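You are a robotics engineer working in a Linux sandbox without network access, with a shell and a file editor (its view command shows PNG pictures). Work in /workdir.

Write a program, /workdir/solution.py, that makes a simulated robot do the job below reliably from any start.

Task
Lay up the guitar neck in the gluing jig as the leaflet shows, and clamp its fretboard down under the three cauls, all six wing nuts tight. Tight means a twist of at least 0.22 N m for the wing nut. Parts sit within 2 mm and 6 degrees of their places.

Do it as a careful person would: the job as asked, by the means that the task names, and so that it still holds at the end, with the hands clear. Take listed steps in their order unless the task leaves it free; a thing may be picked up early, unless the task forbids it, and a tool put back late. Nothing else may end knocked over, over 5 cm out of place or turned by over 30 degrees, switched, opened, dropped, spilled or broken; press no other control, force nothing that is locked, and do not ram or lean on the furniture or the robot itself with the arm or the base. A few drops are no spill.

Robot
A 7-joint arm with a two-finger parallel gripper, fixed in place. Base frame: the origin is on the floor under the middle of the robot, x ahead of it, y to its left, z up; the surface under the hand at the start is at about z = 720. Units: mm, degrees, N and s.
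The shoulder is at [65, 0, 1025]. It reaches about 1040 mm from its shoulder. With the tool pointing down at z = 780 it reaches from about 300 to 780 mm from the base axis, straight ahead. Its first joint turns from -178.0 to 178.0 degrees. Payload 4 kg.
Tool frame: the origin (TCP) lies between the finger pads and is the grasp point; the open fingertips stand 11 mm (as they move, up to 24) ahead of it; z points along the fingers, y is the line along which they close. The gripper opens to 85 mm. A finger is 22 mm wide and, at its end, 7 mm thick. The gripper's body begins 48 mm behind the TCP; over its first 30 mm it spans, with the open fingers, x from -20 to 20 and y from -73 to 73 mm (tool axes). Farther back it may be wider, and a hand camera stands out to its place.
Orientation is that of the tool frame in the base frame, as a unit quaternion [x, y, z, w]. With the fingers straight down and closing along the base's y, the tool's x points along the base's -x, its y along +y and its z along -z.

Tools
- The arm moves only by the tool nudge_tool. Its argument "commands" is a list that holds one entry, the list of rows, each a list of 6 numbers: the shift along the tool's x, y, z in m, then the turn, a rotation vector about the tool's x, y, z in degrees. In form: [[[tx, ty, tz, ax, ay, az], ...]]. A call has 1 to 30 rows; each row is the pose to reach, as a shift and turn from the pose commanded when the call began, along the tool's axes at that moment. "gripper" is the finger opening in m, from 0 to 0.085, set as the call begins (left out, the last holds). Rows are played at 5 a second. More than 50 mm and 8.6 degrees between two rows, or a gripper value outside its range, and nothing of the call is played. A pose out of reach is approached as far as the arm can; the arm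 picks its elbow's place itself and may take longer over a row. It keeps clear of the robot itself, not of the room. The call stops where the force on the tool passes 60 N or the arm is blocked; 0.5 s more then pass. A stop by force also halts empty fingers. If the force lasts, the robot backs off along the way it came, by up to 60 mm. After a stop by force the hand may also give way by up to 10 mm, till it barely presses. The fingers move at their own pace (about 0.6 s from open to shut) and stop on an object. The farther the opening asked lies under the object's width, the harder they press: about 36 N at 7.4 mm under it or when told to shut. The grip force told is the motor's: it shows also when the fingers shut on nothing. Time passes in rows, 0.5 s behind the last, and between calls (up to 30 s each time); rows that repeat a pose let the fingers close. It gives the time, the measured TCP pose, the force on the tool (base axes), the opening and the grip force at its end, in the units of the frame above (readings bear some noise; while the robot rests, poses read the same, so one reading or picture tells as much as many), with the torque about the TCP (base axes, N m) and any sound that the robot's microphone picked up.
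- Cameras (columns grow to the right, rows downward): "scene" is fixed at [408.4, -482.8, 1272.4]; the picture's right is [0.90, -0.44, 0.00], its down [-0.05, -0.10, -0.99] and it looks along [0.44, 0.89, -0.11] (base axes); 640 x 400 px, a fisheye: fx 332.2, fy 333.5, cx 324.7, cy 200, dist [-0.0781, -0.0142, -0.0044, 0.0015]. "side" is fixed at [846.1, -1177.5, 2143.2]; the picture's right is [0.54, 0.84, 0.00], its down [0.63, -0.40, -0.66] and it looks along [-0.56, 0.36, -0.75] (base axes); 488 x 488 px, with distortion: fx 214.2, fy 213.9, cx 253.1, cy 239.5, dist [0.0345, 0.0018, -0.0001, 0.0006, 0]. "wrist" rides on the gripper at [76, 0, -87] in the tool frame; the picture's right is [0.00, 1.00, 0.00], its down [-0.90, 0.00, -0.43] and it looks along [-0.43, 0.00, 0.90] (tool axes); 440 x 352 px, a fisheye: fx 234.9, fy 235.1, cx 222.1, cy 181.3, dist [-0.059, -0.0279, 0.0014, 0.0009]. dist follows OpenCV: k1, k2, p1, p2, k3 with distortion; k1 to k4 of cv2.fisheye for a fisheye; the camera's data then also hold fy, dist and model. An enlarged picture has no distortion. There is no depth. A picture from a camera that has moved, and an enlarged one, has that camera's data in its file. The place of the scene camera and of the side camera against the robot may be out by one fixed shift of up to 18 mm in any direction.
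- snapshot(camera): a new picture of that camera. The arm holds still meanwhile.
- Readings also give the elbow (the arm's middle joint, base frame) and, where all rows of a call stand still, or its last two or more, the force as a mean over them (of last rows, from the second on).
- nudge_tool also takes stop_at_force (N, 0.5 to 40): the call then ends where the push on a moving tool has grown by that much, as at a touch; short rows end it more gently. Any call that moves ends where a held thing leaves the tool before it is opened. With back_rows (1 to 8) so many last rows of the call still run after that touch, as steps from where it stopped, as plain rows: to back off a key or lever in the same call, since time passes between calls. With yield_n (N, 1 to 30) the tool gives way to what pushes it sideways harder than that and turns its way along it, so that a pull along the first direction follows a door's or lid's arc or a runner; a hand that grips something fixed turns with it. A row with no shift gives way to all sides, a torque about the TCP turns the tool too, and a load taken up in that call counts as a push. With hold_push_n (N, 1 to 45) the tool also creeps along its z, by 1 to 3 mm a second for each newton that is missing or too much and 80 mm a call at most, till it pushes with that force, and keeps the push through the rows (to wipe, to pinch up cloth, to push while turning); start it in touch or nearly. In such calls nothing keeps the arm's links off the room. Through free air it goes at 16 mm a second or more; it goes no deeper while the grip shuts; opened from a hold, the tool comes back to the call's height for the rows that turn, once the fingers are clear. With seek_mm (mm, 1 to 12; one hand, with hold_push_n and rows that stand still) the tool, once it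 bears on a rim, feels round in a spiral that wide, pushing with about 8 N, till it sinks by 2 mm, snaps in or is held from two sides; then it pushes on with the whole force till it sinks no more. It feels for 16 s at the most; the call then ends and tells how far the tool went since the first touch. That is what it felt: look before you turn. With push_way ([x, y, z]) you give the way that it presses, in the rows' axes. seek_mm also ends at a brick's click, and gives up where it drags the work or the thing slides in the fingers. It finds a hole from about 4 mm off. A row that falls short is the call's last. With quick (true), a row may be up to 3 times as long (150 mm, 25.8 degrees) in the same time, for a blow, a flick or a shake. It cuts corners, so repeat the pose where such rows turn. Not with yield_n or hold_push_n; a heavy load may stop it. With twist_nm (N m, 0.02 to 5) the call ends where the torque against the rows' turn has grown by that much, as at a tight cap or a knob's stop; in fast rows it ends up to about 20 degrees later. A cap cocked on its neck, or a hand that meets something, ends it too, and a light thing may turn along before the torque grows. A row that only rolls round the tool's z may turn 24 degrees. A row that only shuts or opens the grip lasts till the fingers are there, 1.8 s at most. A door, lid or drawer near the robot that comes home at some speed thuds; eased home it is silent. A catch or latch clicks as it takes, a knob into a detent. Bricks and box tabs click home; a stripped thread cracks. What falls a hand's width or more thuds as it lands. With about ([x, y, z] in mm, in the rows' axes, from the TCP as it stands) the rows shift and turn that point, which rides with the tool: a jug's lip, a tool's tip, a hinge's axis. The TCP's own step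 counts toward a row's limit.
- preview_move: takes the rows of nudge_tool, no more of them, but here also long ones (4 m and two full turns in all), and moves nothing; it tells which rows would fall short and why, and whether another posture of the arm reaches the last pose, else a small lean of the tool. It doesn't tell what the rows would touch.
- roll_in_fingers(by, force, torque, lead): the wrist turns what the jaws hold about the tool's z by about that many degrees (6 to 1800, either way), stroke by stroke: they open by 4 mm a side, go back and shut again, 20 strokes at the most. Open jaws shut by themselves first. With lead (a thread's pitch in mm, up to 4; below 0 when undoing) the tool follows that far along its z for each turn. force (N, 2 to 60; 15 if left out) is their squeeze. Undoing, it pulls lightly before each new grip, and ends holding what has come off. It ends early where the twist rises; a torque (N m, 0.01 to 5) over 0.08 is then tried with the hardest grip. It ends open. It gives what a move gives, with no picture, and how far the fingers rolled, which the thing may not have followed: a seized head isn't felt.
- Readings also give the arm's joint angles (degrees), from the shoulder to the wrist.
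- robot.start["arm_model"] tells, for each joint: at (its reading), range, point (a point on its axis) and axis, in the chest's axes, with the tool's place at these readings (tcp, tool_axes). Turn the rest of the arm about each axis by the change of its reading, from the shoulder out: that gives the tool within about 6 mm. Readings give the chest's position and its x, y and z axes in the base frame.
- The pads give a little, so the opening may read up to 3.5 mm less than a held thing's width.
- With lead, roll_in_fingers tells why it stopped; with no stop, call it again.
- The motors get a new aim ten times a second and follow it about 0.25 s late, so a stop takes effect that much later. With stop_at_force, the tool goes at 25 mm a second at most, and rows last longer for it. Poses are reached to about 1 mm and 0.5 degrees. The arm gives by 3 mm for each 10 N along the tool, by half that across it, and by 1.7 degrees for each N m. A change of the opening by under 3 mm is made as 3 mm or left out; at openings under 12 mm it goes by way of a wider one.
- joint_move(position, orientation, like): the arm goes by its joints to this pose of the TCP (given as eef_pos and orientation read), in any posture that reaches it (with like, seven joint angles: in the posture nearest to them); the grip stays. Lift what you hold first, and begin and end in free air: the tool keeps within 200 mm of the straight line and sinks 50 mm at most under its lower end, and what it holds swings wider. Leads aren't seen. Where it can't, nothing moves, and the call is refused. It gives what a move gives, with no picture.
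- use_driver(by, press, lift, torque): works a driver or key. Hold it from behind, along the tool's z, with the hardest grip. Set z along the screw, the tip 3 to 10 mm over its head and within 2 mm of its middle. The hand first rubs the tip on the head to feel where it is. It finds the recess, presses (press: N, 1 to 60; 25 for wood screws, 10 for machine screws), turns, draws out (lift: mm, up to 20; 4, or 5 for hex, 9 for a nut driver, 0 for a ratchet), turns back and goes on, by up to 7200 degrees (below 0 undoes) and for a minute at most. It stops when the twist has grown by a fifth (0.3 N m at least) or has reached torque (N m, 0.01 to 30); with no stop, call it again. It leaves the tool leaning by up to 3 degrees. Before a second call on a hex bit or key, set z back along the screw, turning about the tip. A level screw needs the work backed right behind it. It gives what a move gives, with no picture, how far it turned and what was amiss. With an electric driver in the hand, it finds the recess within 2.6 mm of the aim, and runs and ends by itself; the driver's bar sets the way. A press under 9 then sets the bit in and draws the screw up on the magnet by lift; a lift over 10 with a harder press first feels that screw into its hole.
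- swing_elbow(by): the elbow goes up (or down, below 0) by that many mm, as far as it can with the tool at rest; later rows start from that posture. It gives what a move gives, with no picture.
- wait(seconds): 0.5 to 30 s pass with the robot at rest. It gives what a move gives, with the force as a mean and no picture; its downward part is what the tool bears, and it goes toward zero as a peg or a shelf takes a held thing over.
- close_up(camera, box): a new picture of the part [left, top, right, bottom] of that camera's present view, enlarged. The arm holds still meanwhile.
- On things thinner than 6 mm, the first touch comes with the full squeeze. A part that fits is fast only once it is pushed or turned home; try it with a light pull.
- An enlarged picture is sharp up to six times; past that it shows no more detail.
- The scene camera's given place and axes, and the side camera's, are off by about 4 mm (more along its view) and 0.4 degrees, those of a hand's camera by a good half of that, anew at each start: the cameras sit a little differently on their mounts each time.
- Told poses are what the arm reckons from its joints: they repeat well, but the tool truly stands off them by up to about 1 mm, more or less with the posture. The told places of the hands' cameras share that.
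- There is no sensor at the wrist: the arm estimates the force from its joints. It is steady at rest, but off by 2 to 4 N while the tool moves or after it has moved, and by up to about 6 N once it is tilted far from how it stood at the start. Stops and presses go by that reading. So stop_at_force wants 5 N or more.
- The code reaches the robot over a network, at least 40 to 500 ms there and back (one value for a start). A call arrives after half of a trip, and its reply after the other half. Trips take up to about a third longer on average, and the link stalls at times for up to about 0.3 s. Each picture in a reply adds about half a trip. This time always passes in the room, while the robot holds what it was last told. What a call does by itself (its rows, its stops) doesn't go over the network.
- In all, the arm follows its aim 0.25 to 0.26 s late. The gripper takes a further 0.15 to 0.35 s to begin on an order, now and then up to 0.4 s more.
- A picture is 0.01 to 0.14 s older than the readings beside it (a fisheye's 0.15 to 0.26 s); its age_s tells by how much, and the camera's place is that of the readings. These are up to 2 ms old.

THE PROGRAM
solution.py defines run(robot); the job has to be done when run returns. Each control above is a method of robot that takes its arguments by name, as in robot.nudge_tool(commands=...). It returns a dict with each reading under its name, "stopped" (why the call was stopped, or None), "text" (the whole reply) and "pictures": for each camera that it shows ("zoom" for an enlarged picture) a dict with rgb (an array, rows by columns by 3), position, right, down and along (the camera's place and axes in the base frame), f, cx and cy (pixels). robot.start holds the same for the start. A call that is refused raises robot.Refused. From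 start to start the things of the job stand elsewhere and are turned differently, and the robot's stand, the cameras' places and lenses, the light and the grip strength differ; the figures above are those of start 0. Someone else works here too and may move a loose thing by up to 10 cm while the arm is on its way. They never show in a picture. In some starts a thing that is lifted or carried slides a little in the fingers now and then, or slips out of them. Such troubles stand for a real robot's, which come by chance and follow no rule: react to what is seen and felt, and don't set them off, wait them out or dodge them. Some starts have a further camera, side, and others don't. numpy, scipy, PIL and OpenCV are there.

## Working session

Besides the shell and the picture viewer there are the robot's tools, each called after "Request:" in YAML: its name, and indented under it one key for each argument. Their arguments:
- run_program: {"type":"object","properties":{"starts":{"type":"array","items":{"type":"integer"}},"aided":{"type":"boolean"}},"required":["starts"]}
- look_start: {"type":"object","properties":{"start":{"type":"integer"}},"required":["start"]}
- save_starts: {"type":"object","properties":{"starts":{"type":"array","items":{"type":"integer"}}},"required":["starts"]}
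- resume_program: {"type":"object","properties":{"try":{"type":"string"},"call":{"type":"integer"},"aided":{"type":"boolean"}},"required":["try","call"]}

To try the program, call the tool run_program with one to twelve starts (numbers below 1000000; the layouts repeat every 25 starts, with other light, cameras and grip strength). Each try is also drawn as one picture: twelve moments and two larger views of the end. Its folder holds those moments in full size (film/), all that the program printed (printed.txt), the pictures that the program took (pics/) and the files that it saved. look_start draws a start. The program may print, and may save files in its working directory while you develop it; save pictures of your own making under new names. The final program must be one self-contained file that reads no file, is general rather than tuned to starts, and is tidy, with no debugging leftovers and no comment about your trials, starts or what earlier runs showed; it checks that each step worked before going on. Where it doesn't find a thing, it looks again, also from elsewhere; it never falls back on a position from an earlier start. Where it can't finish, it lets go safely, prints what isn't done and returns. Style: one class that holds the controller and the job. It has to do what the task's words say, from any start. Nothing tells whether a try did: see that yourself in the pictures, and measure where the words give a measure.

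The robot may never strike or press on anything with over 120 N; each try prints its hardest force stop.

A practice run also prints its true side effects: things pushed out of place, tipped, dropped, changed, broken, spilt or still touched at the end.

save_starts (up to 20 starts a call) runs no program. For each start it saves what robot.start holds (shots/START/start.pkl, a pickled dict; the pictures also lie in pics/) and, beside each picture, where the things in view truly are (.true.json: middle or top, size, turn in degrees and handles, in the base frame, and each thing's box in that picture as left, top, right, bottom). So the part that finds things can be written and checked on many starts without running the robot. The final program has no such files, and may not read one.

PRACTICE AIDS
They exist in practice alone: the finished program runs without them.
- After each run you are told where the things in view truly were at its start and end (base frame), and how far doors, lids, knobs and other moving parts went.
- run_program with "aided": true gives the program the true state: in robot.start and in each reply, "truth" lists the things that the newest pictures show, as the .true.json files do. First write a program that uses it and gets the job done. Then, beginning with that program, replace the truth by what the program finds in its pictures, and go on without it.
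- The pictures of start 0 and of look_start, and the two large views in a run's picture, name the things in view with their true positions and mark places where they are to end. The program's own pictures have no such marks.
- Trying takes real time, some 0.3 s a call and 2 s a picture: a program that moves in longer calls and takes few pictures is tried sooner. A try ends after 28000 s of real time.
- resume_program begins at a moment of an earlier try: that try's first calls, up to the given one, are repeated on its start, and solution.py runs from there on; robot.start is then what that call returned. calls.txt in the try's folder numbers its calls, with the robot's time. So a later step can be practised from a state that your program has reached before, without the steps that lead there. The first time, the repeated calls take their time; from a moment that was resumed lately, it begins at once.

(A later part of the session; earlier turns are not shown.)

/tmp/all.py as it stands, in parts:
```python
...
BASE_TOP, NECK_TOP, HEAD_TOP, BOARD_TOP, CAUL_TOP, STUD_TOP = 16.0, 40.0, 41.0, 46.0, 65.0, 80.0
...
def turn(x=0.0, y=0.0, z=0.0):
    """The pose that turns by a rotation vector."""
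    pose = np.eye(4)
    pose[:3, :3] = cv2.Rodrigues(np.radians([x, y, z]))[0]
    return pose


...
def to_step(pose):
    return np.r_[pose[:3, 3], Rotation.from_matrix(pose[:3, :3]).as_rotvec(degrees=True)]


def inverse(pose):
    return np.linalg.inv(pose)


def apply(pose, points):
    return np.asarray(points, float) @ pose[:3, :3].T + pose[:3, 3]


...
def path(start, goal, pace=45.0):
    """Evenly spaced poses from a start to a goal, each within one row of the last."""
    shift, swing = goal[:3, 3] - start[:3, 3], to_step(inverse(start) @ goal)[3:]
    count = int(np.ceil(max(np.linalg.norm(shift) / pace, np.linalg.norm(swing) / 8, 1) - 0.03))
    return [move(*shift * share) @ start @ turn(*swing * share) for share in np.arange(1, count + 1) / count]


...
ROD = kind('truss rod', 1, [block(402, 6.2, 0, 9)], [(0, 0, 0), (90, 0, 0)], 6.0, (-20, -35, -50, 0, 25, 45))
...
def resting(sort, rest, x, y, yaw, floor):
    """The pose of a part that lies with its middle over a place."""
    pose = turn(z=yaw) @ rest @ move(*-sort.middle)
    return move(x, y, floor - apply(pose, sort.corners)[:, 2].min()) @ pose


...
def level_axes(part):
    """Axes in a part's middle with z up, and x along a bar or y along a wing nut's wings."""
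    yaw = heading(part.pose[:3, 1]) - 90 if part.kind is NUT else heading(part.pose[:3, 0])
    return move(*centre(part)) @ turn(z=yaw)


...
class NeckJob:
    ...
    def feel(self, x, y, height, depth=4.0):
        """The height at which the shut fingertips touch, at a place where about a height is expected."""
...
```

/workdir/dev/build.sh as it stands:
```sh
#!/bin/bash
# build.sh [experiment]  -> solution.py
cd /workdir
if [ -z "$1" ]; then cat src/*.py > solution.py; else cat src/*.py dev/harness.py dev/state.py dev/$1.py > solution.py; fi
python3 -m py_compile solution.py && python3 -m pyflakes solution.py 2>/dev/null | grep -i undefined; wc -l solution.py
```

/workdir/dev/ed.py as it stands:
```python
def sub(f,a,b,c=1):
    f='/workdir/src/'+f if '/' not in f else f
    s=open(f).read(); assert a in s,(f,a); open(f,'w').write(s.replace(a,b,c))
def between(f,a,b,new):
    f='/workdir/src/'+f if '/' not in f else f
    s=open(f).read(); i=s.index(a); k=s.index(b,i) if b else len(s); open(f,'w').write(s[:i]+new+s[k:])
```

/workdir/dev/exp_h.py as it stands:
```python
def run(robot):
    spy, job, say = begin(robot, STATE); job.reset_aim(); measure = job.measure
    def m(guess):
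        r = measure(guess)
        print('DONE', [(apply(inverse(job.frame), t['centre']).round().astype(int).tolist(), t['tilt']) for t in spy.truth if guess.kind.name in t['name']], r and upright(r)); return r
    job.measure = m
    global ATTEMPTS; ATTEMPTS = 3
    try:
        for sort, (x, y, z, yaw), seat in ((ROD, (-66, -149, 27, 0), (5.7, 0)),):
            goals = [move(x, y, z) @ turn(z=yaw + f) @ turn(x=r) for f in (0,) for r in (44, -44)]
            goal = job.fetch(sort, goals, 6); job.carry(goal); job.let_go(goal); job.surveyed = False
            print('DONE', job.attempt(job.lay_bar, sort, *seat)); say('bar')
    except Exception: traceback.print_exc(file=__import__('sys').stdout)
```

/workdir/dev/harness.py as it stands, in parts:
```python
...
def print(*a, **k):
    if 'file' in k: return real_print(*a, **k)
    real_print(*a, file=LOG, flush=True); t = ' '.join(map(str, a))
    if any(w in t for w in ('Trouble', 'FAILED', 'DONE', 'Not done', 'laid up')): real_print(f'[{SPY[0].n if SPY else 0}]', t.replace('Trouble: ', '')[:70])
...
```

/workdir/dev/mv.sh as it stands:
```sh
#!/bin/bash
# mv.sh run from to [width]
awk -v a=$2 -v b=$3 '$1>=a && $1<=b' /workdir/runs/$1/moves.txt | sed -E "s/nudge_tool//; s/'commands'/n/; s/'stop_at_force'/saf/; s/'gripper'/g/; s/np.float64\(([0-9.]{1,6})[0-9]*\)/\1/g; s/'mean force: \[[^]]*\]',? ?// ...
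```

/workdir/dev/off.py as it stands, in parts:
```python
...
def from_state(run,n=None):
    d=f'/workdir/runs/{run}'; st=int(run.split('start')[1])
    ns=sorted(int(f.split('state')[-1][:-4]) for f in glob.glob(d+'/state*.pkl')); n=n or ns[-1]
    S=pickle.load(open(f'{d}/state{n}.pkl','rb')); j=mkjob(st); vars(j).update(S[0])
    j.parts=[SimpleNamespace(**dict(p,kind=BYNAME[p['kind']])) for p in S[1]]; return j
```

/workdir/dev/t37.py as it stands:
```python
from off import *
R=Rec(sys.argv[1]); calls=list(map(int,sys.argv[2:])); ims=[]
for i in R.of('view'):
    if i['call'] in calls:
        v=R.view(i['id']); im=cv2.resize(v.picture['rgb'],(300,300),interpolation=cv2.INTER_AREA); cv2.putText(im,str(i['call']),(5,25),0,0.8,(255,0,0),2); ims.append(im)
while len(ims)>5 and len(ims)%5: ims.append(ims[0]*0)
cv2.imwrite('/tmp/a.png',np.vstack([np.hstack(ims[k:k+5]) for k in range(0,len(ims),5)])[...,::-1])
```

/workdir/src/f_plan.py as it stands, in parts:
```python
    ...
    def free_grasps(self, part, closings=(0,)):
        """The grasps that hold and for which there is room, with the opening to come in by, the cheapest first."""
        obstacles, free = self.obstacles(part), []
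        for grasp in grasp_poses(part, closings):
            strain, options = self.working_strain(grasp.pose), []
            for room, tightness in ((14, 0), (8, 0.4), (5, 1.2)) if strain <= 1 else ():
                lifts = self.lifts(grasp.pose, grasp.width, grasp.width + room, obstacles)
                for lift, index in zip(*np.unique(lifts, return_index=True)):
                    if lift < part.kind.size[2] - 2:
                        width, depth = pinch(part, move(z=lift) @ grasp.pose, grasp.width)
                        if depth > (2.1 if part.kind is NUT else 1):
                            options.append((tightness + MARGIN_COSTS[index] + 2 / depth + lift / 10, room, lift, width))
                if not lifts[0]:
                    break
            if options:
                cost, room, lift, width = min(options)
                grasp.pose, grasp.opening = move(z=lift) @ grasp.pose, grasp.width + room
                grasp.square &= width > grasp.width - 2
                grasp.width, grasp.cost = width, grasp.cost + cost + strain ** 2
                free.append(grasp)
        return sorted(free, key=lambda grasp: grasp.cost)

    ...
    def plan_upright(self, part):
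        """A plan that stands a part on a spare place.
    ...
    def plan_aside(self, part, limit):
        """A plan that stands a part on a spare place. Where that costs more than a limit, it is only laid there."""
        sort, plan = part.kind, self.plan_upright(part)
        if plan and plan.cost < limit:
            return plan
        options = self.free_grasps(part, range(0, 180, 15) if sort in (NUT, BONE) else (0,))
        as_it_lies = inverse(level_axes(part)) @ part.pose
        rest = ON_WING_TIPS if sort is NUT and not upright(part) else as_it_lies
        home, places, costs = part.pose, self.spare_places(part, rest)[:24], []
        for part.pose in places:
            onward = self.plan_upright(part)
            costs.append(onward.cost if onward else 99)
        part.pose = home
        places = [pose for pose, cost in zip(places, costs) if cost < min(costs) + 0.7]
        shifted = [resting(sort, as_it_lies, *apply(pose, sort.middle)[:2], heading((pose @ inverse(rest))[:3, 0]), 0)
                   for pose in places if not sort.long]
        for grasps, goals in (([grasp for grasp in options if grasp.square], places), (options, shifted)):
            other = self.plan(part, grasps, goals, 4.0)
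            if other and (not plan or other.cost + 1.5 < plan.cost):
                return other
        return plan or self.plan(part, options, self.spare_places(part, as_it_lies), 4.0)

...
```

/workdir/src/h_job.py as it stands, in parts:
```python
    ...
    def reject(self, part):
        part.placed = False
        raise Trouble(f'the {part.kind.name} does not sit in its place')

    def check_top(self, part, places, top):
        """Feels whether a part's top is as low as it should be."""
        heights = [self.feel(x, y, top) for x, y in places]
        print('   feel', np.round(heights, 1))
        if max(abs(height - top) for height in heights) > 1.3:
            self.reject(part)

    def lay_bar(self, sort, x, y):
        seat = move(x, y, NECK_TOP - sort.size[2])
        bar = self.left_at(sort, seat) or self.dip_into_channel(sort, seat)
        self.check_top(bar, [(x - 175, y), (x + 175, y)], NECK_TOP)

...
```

View /tmp/a.png

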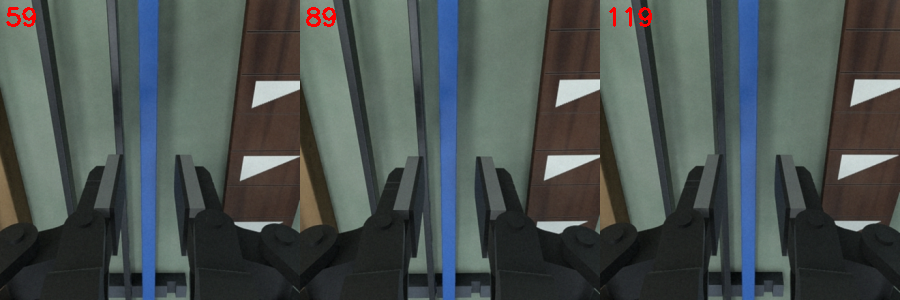

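```bash
cd /workdir/dev; sed -i 's/if depth > (2.1 if part.kind is NUT else 1):/if depth > 2.1:/' ../src/f_plan.py; grep -n "depth > " ../src/f_plan.py; sed -i 's/(ROD, (-66, -149, 27, 0)/(ROD, (0, -6, 56, 5)/; s/for r in (44, -44)/for r in (44, -44, 39, -39)/; s/for f in (0,)/for f in (0, 180)/' exp_h.py; ./build.sh exp_h
```

```text
26:                        if depth > 2.1:
1813 solution.py
```

Request:
resume_program:
  try: "036_start50"
  call: 27
  aided: true

```text
start 50: the program ran to its end; ended at 185 s after 55 calls; force stops 0; side effects: none; picture: runs/045_start50/film.png
truly, at the start (base frame, mm): truss rod middle [316.0, 358.0, 733.0], turned -45.0 degrees; carbon strip middle [340.0, 382.0, 733.0], turned -45.0 degrees; carbon strip middle [364.0, 407.0, 733.0], turned -45.0 degrees; slotted fretboard middle [277.0, 319.0, 731.0], turned -45.0 degrees; bone nut middle [574.0, 91.0, 726.0], turned -114.0 degrees; cork-faced caul middle [554.0, 14.0, 729.0], turned 42.0 degrees; cork-faced caul middle [536.0, 155.0, 729.0], turned -26.0 degrees; cork-faced caul middle [668.0, 133.0, 729.0], turned 85.0 degrees; wing nut middle [216.0, 589.0, 727.0], turned -43.0 degrees; wing nut middle [186.0, 574.0, 727.0], turned -74.0 degrees; wing nut middle [9.0, 744.0, 727.0], turned -24.0 degrees; wing nut middle [48.0, 678.0, 727.0], turned -17.0 degrees; wing nut middle [-15.0, 605.0, 727.0], turned -32.0 degrees; wing nut middle [137.0, 751.0, 727.0], turned 84.0 degrees
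truly, at the end (base frame, mm): truss rod middle [492.0, 415.0, 765.0], turned 140.0 degrees; carbon strip middle [340.0, 382.0, 733.0], turned -45.0 degrees; carbon strip middle [364.0, 407.0, 733.0], turned -45.0 degrees; slotted fretboard middle [277.0, 319.0, 731.0], turned -45.0 degrees; bone nut middle [574.0, 91.0, 726.0], turned -114.0 degrees; cork-faced caul middle [554.0, 14.0, 729.0], turned 42.0 degrees; cork-faced caul middle [536.0, 155.0, 729.0], turned -26.0 degrees; cork-faced caul middle [668.0, 133.0, 729.0], turned 85.0 degrees; wing nut middle [216.0, 589.0, 727.0], turned -43.0 degrees; wing nut middle [9.0, 744.0, 727.0], turned -24.0 degrees; wing nut middle [48.0, 678.0, 727.0], turned -17.0 degrees; wing nut middle [-15.0, 605.0, 727.0], turned -32.0 degrees; leaflet middle [576.0, 630.0, 853.0], turned -41.0 degrees
[24] DONE [([-76, -164, 14], 0)] True
[55] DONE True
```

```bash
cd /workdir/dev; cat > /tmp/e2.py <<'EOF'
import sys; sys.path.insert(0,'/workdir/dev')
from ed import *
sub('h_job.py',"self.check_top(bar, [(x - 175, y), (x + 175, y)], NECK_TOP)","self.check_top(bar, [(x + along, y) for along in (0, 175, -175)], NECK_TOP)")
sub('h_job.py','''        heights = [self.feel(x, y, top) for x, y in places]
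        print('   feel', np.round(heights, 1))
        if max(abs(height - top) for height in heights) > 1.3:
            self.reject(part)
''','''        for x, y in places:
            height = self.feel(x, y, top)
            print('   feel', round(height, 1))
            if abs(height - top) > 1.3:
                self.reject(part)
''')
EOF
python3 /tmp/e2.py; ./build.sh exp_h
```

```text
1814 solution.py
```

Request:
resume_program:
  try: "036_start50"
  call: 27
  aided: true

```text
start 50: the program ran to its end; ended at 543 s after 260 calls; force stops 0; side effects: none; picture: runs/046_start50/film.png
truly, at the start (base frame, mm): truss rod middle [316.0, 358.0, 733.0], turned -45.0 degrees; carbon strip middle [340.0, 382.0, 733.0], turned -45.0 degrees; carbon strip middle [364.0, 407.0, 733.0], turned -45.0 degrees; slotted fretboard middle [277.0, 319.0, 731.0], turned -45.0 degrees; bone nut middle [574.0, 91.0, 726.0], turned -114.0 degrees; cork-faced caul middle [554.0, 14.0, 729.0], turned 42.0 degrees; cork-faced caul middle [536.0, 155.0, 729.0], turned -26.0 degrees; cork-faced caul middle [668.0, 133.0, 729.0], turned 85.0 degrees; wing nut middle [216.0, 589.0, 727.0], turned -43.0 degrees; wing nut middle [186.0, 574.0, 727.0], turned -74.0 degrees; wing nut middle [9.0, 744.0, 727.0], turned -24.0 degrees; wing nut middle [48.0, 678.0, 727.0], turned -17.0 degrees; wing nut middle [-15.0, 605.0, 727.0], turned -32.0 degrees; wing nut middle [137.0, 751.0, 727.0], turned 84.0 degrees
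truly, at the end (base frame, mm): truss rod middle [306.0, 339.0, 737.0], turned 124.0 degrees; carbon strip middle [340.0, 382.0, 733.0], turned -45.0 degrees; carbon strip middle [364.0, 407.0, 733.0], turned -45.0 degrees; slotted fretboard middle [272.0, 315.0, 731.0], turned -45.0 degrees; bone nut middle [574.0, 91.0, 726.0], turned -114.0 degrees; cork-faced caul middle [554.0, 14.0, 729.0], turned 42.0 degrees; cork-faced caul middle [536.0, 155.0, 729.0], turned -26.0 degrees; cork-faced caul middle [668.0, 133.0, 729.0], turned 85.0 degrees; wing nut middle [9.0, 744.0, 727.0], turned -24.0 degrees; wing nut middle [48.0, 678.0, 727.0], turned -17.0 degrees; wing nut middle [-15.0, 605.0, 727.0], turned -32.0 degrees; leaflet middle [576.0, 630.0, 853.0], turned -41.0 degrees
[24] DONE [([-76, -164, 14], 0)] True
[57] DONE [([9, -9, 45], 92)] False
[75] DONE [([-67, -152, 16], 90)] False
[79] the fingers did not shut on the truss rod.
[105] DONE [([-67, -157, 16], 90)] False
[123] DONE [([-68, -185, 18], 90)] False
[141] DONE [([-69, -185, 18], 90)] False
[159] DONE [([-67, -184, 18], 90)] False
[177] DONE [([-69, -184, 18], 90)] False
[195] DONE [([-69, -184, 18], 90)] False
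[213] DONE [([-68, -185, 18], 90)] False
[231] DONE [([-69, -184, 18], 90)] False
[231] the truss rod does not come to lie well.
[255] DONE [([-69, -184, 18], 90)] False
[260] the truss rod slipped out of the fingers.
[260] DONE False
```

```bash
cd /workdir/dev; ./mv.sh 046_start50 76 80 170;  ./mv.sh 046_start50 106 116 170; ./mv.sh 046_start50 124 134 170;  ./mv.sh 046_start50 256 260 170; python3 t37.py 046_start50 77 107 125 143 257
```

```text
76 216.3  {n: 16,g: 0.0230} p [-54.9,-151.9,72.2] F [-1.5,-0.1,0.5] T [-0.05,-0.14,-0.02] gap 22.9 0.1 [69,40,27,106,-27,40,-72]
78 218.7  {n: 6,saf: 12} p [-54.9,-151.1,41.1] F [-0.2,1.4,1.2] T [-0.25,0.0,-0.07] gap 22.9 0.0 [68,44,24,106,-29,36,-71]
79 220.1  {n: 1,g: 0.0} p [-54.9,-150.9,42.5] F [-0.7,-0.6,3.3] T [-0.01,-0.07,-0.03] gap 0.0 24.1 [68,44,24,106,-29,36,-71]
80 221.3  {n: 1,g: 0.01} p [-55.1,-150.1,42.9] F [1.0,0.9,5.2] T [-0.06,0.08,0.02] gap 9.6 0.1 [68,44,24,106,-29,36,-71]
106 281.7  {n: 16,g: 0.0230} p [-56.1,-157.4,67.4] F [-0.5,-0.9,0.6] T [0.05,0.14,-0.02] gap 23.2 0.0 [55,42,-11,102,32,46,47]
108 284.2  {n: 6,saf: 12} p [-56.6,-158.0,34.7] F [-0.7,0.2,1.9] T [0.0,0.03,-0.04] gap 23.2 0.1 [56,46,-9,103,34,42,44]
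109 285.5  {n: 1,g: 0.0} p [-56.6,-158.0,34.8] F [-0.9,0.3,2.0] T [-0.01,0.04,0.0] gap 9.3 29.5 [56,46,-9,103,34,42,44]
110 286.9  {n: 4} p [-56.3,-157.8,59.6] F [-0.9,0.1,-1.3] T [0.12,0.03,-0.02] gap 9.3 29.9 [55,43,-11,103,33,45,46]
111 288.4  {n: 5} p [-57.2,-186.1,61.3] F [-1.1,1.2,-1.8] T [-0.17,-0.03,0.05] gap 9.3 29.8 [56,42,-9,105,29,45,38]
112 291.0  {n: 10,saf: 18.0} p [-57.5,-185.5,40.5] F [0.0,0.4,2.7] T [-0.17,0.07,0.03] gap 9.3 29.7 [57,44,-8,106,30,43,37]
113 291.9  {n: 2} p [-57.5,-185.5,40.5] F [0.1,0.9,0.3] T [-0.15,0.02,0.01] gap 9.3 29.7 [57,44,-8,106,30,43,36]
114 293.1  {n: 1,g: 0.0213} p [-57.5,-185.7,40.5] F [-0.1,0.8,-0.2] T [-0.13,-0.02,0.01] gap 21.7 0.1 [57,44,-8,106,30,43,36]
115 294.4  {n: 4} p [-58.0,-185.9,75.9] F [0.0,0.4,0.2] T [-0.03,0.11,-0.08] gap 21.7 0.1 [56,40,-10,105,28,47,39]
116 298.2  {n: 16,g: 0.085} p [96.7,-249.5,137.7] F [-0.7,0.1,-0.4] T [-0.05,-0.11,-0.07] gap 85.2 0.1 [31,23,3,118,-2,39,8]
124 311.9  {n: 17,g: 0.0230} p [-58.0,-187.9,72.4] F [0.3,0.7,1.1] T [-0.04,0.16,-0.05] gap 22.9 0.0 [55,41,-12,105,30,48,36]
126 314.3  {n: 6,saf: 12} p [-56.5,-186.8,40.8] F [-0.8,0.2,0.8] T [-0.05,-0.13,-0.01] gap 22.9 0.1 [56,44,-11,106,32,43,34]
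127 315.4  {n: 1,g: 0.0} p [-56.4,-186.7,41.0] F [-0.6,0.2,0.9] T [-0.05,-0.14,-0.02] gap 9.6 29.8 [56,44,-11,106,32,43,34]
128 316.8  {n: 4} p [-56.7,-186.6,65.9] F [-1.5,1.2,-0.9] T [-0.14,-0.08,-0.08] gap 9.6 29.8 [55,42,-12,105,31,47,36]
129 317.7  {n: 2} p [-57.5,-185.5,62.1] F [0.5,-0.2,-2.4] T [0.04,0.1,-0.09] gap 9.6 29.7 [55,42,-12,105,31,46,36]
130 320.3  {n: 10,saf: 18.0} p [-57.2,-186.2,40.9] F [0.0,-0.1,1.4] T [-0.11,0.13,-0.08] gap 9.6 29.9 [56,45,-11,106,32,44,34]
131 321.2  {n: 2} p [-57.3,-186.2,40.9] F [0.0,-0.3,1.3] T [-0.09,0.13,-0.07] gap 9.3 30.1 [56,45,-11,106,32,44,34]
132 322.2  {n: 1,g: 0.0213} p [-57.3,-186.1,40.9] F [0.1,0.6,0.4] T [-0.09,0.13,-0.09] gap 21.7 0.2 [56,45,-11,106,32,44,34]
133 323.5  {n: 4} p [-57.9,-185.4,75.8] F [-1.0,1.3,-0.8] T [-0.21,-0.09,0.01] gap 21.7 0.1 [54,41,-13,105,30,48,37]
134 327.3  {n: 16,g: 0.085} p [97.1,-248.6,138.6] F [-0.1,-0.7,0.0] T [0.1,0.09,-0.13] gap 85.2 0.1 [30,23,2,118,-1,39,7]
256 538.6  {n: 17,g: 0.0230} p [-57.7,-185.5,72.0] F [0.4,0.2,0.2] T [-0.01,0.08,-0.06] gap 22.9 0.1 [56,41,-11,105,29,47,38]
258 541.0  {n: 6,saf: 12} p [-58.2,-186.4,40.8] F [0.4,0.3,0.6] T [-0.01,0.18,0.04] gap 22.9 0.0 [56,44,-9,106,31,43,35]
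259 542.1  {n: 1,g: 0.0} p [-58.3,-186.3,40.9] F [0.4,0.1,0.7] T [0.03,0.18,0.06] gap 9.6 30.0 [56,44,-9,106,31,43,35]
260 543.3  {n: 4} p [-58.4,-185.6,65.2] F [0.1,0.7,0.4] T [-0.07,0.11,-0.07] gap 0.0 23.8 [56,42,-11,105,30,46,37] stopped in row 4: the held thing left the tool; the com
```

View /tmp/a.png

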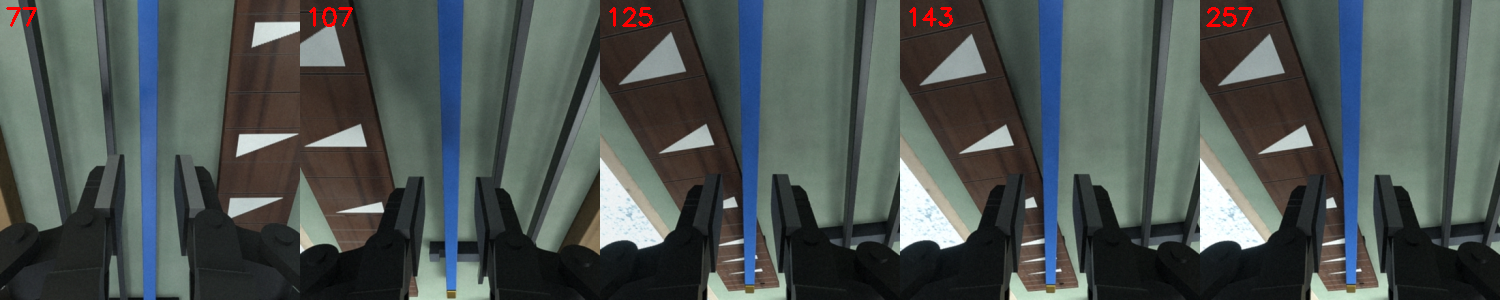

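```bash
cd /workdir/dev; cat > /tmp/e2.py <<'EOF'
import sys; sys.path.insert(0,'/workdir/dev')
from ed import *
sub('f_plan.py',"as_it_lies = inverse(level_axes(part)) @ part.pose","as_it_lies = turn(*to_step(inverse(level_axes(part)) @ part.pose)[3:])")
EOF
python3 /tmp/e2.py; cat > t45.py <<'EOF'
from off import *
for run in ('036_start50','036_start51','036_start54','036_start55'):
    ns=sorted(int(f.split('state')[-1][:-4]) for f in glob.glob(f'/workdir/runs/{run}/state*.pkl'))
    j=from_state(run,ns[1]); out=[]; base=[q for q in j.parts if q.kind is not ROD]
    for y,yaw in ((-147.5,0),(-178,10.5),(-178,-10.5),(-184,10.5)):
        p=SimpleNamespace(kind=ROD,pose=resting(ROD,turn(x=90),-75,y,yaw,13.5),placed=False); j.parts=base+[p]
        G=[g for g in j.free_grasps(p) if abs(g.pose[2,1])>.5]
        pl=j.plan_upright(p)
        out.append(f'{len(G)}:'+('-' if not pl else f'{pl.cost:.1f}({pl.grasp.opening-pl.grasp.width:.0f} {np.degrees(np.arcsin(pl.grasp.pose[2,1])):.0f} {pl.goal[1,3]:.0f} {(pl.goal@inverse(p.pose)@pl.grasp.pose)[2,2]:.2f})'))
    p=SimpleNamespace(kind=ROD,pose=resting(ROD,turn(x=90),0,-6,5,40),placed=False); j.parts=base+[p]; pl=j.plan_aside(p,4.5)
    print(run,*out, pl and apply(pl.goal,ROD.middle))
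EOF
python3 t45.py
```

```text
036_start50 0:- 18:- 14:- 16:- [ -75.  -113.5   17.6]
036_start51 0:- 12:- 12:- 12:- [ -75.  -113.5   17.6]
036_start54 0:- 18:- 14:- 16:- [ -75.  -113.5   17.6]
036_start55 0:- 12:- 6:- 12:- [ -75.  -113.5   17.6]
```

```bash
cd /workdir; ls; ls dev src; wc -l src/*.py; cat dev/build.sh; cat dev/exp_a.py; cat dev/harness.py
```

```text
__pycache__
dev
pics
runs
scan
shots
solution.py
src
start0
dev:
base.py
build.sh
cal.pkl
data.py
ed.py
exp_a.py
exp_b.py
exp_c.py
exp_d.py
exp_data.py
exp_e.py
exp_f.py
exp_g.py
exp_h.py
geo.py
harness.py
lay.py
mkstate.py
mont.py
mv.sh
off.py
pk.py
state.py
t1.py
t10.py
t11.py
t12.py
t13.py
t14.py
t15.py
t16.py
t17.py
t18.py
t19.py
t2.py
t20.py
t21.py
t22.py
t23.py
t24.py
t25.py
t26.py
t27.py
t28.py
t29.py
t3.py
t30.py
t31.py
t32.py
t33.py
t34.py
t35.py
t36.py
t37.py
t38.py
t39.py
t4.py
t40.py
t41.py
t42.py
t43.py
t44.py
t45.py
t5.py
t6.py
t7.py
t8.py
t9.py

src:
a_head.py
b_shapes.py
b_world.py
c_arm.py
d_fit.py
d_jig.py
e_parts.py
f_plan.py
g_handle.py
h_job.py
i_nuts.py
j_work.py
  141 src/a_head.py
  201 src/b_shapes.py
  148 src/b_world.py
  234 src/c_arm.py
   86 src/d_fit.py
   75 src/d_jig.py
  246 src/e_parts.py
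  137 src/f_plan.py
  129 src/g_handle.py
  150 src/h_job.py
  113 src/i_nuts.py
   68 src/j_work.py
 1728 total
#!/bin/bash
# build.sh [experiment]  -> solution.py
cd /workdir
if [ -z "$1" ]; then cat src/*.py > solution.py; else cat src/*.py dev/harness.py dev/state.py dev/$1.py > solution.py; fi
python3 -m py_compile solution.py && python3 -m pyflakes solution.py 2>/dev/null | grep -i undefined; wc -l solution.py
def watch(job, spy):
    carry=job.carry
    def c(pose):
        carry(pose); job.shoot(apply(job.tool,(10,0,20)),130); K=job.held.part.kind
        p=SimpleNamespace(kind=K,pose=job.tool@job.held.grip); c0=centre(p)
        T=[(apply(inverse(job.frame),t['centre']),t) for t in spy.truth if t['name'].endswith(K.name)]
        if T:
            c1,t=min(T,key=lambda q:np.linalg.norm(q[0]-c0)); d=c1-c0-[0,0,0.5]+(apply(p.pose,(9,0,0))-p.pose[:3,3] if K is ROD else 0)
            tilt=t['tilt']-np.degrees(np.arccos(min(p.pose[2,2],1)))
            if abs(d).max()>2.2 or abs(tilt)>(6 if K is NUT else 2): print(f'  [{spy.n}] INHAND',K.name,d.round(1),'tilt',round(tilt))
    job.carry=c
def run(robot):
    spy, job, say = begin(robot); watch(job, spy); attempt = job.attempt
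    def a(step, *args):
        ok = attempt(step, *args); say(step.__name__); return ok
    job.attempt = a
    try:
        job.work()
        for x in (-170, 170): job.look((x, 0, 60), 260, 300)
        print('FINAL', [(t['name'][:8], apply(inverse(job.frame), t['centre']).round(1).tolist(), t['tilt']) for t in spy.truth])
    except Exception: traceback.print_exc(file=__import__('sys').stdout)


# ---------------- development harness ----------------
import pickle, time, traceback, json
real_print = print; LOG = open('log.txt', 'w'); SPY = []
def print(*a, **k):
    if 'file' in k: return real_print(*a, **k)
    real_print(*a, file=LOG, flush=True); t = ' '.join(map(str, a))
    if any(w in t for w in ('Trouble', 'FAILED', 'DONE', 'Not done', 'laid up')): real_print(f'[{SPY[0].n if SPY else 0}]', t.replace('Trouble: ', '')[:70])
def things(o):
    t = o.get('truth') or []
    return t['things'] if isinstance(t, dict) else t
class Spy:
    def __init__(s, robot):
        s.r = robot; s.start = robot.start; s.Refused = robot.Refused; s.truth = things(robot.start); s.n = 0; s.log = open('moves.txt', 'w')
    def __getattr__(s, name):
        f = getattr(s.r, name)
        def call(**kw):
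            o = f(**kw); s.n += 1
            if 'truth' in o and o.get('pictures'): s.truth = things(o)
            extra = [l[:160] for l in o['text'].split('\n') if l.split(':')[0] not in ('clock','eef_pos','orientation','wrist_force','ft_torque','finger_gap','grip_force','joint angles','elbow','chest position','chest axes') and not l.startswith('joints allow') and not l.startswith('truth')]
            k = {a: (len(b[0]) if a == 'commands' else b) for a, b in kw.items()}
            if 'eef_pos' in o:
                s.clock = o['clock']; J = getattr(s, 'job', None)
                p = np.round(apply(inverse(J.frame), o['eef_pos']), 1).tolist() if J else o['eef_pos']
                print(s.n, o['clock'], name, k, 'p', p, 'F', o['wrist_force'], 'T', o['ft_torque'], 'gap', o['finger_gap'], o['grip_force'], np.round(o['joint angles']).astype(int).tolist(), o['stopped'], extra, file=s.log, flush=True)
            else: print(s.n, name, k, file=s.log, flush=True)
            return o
        return call
def true_parts(job, truth, name=None):
    out = []
    for t in truth:
        if name is None or t['name'] == name:
            out.append((t['name'], apply(inverse(job.frame), t['centre']), wrap(t['yaw'] - heading(job.frame[:3, 0])), t['tilt']))
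    return out
def record(job, spy):
    """Keeps every view, and the arguments of settle and of last looks, in rec.pkl."""
    out = open('rec.pkl', 'wb'); count = [0]
    def put(**k): pickle.dump(dict(k, call=spy.n, frame=job.frame, err=job.mount_error, bench=job.bench_colour), out); out.flush()
    shoot, settle, spot, fit_part = job.shoot, job.settle, job.spot, job.fit_part; depth = [0]
    def s(*a, **k):
        v = shoot(*a, **k); v.id = count[0]; count[0] += 1
        p = dict(v.picture); p['rgb'] = cv2.imencode('.png', p['rgb'])[1]
        put(what='view', id=v.id, picture=p, gap=job.gap, tool=job.measured, truth=spy.truth, held=job.held and (job.held.part.kind.name, job.held.grip)); return v
    def se(guess, views):
        pose = guess.pose; depth[0] += 1; r = settle(guess, views); depth[0] -= 1
        put(what='settle', kind=guess.kind.name, pose=pose, views=[v.id for v in views], result=r.pose, share=r.share, score=r.score)
        print(f'  [{spy.n}] settle {guess.kind.name} at {centre(r).round(1)} tilt {np.degrees(np.arccos(min(r.pose[2,2],1))):.0f} share {r.share:.2f} score {r.score:.2f}'); return r
    def sp(sort, views, area, *a):
        r = spot(sort, views, area, *a); put(what='spot', kind=sort.name, views=[v.id for v in views], found=[(p.pose, p.score) for p in r]); return r
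    def fp(part, views, *a):
        pose = part.pose; r = fit_part(part, views, *a)
        if not depth[0]: put(what='fit', kind=part.kind.name, pose=pose, views=[v.id for v in views], result=part.pose, share=r, args=a)
        return r
    job.shoot, job.settle, job.spot, job.fit_part = s, se, sp, fp
def dump_state(job):
    part = lambda p: dict(vars(p), kind=p.kind.name)
    held = job.held and dict(vars(job.held), part=[p is job.held.part for p in job.parts].index(True))
    return dict(frame=job.frame, mount_error=job.mount_error, bench_colour=job.bench_colour, commanded=job.commanded, mount=job.mount,
                lens=dict(job.lens, rgb=np.zeros((352, 440, 0))), shoulder=job.shoulder, links=job.links), [part(p) for p in job.parts], held
def load_state(spy, state):
    job = NeckJob.__new__(NeckJob); job.robot = spy; vars(job).update(state[0]); byname = {k.name: k for k in KINDS}
    job.note(spy.start); job.aim_doubt = np.diag([0.3] * 3 + [0.1] * 3) ** 2; job.doubtful = []; job.surveyed = True; job.astray = False
    job.parts = [SimpleNamespace(**dict(p, kind=byname[p['kind']])) for p in state[1]]
    job.held = state[2] and SimpleNamespace(**dict(state[2], part=job.parts[state[2]['part']]))
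    return job
def begin(robot, state=None):
    spy = Spy(robot); job = load_state(spy, pickle.loads(__import__('base64').b64decode(state))) if state else NeckJob(spy); spy.job = job; record(job, spy)
    spy.clock = robot.start['clock']; SPY.append(spy)
    def say(t):
        print(f'== {t} call {spy.n} t={spy.clock}', flush=True); pickle.dump(dump_state(job), open(f'state{spy.n}.pkl', 'wb'))
    return spy, job, say
```

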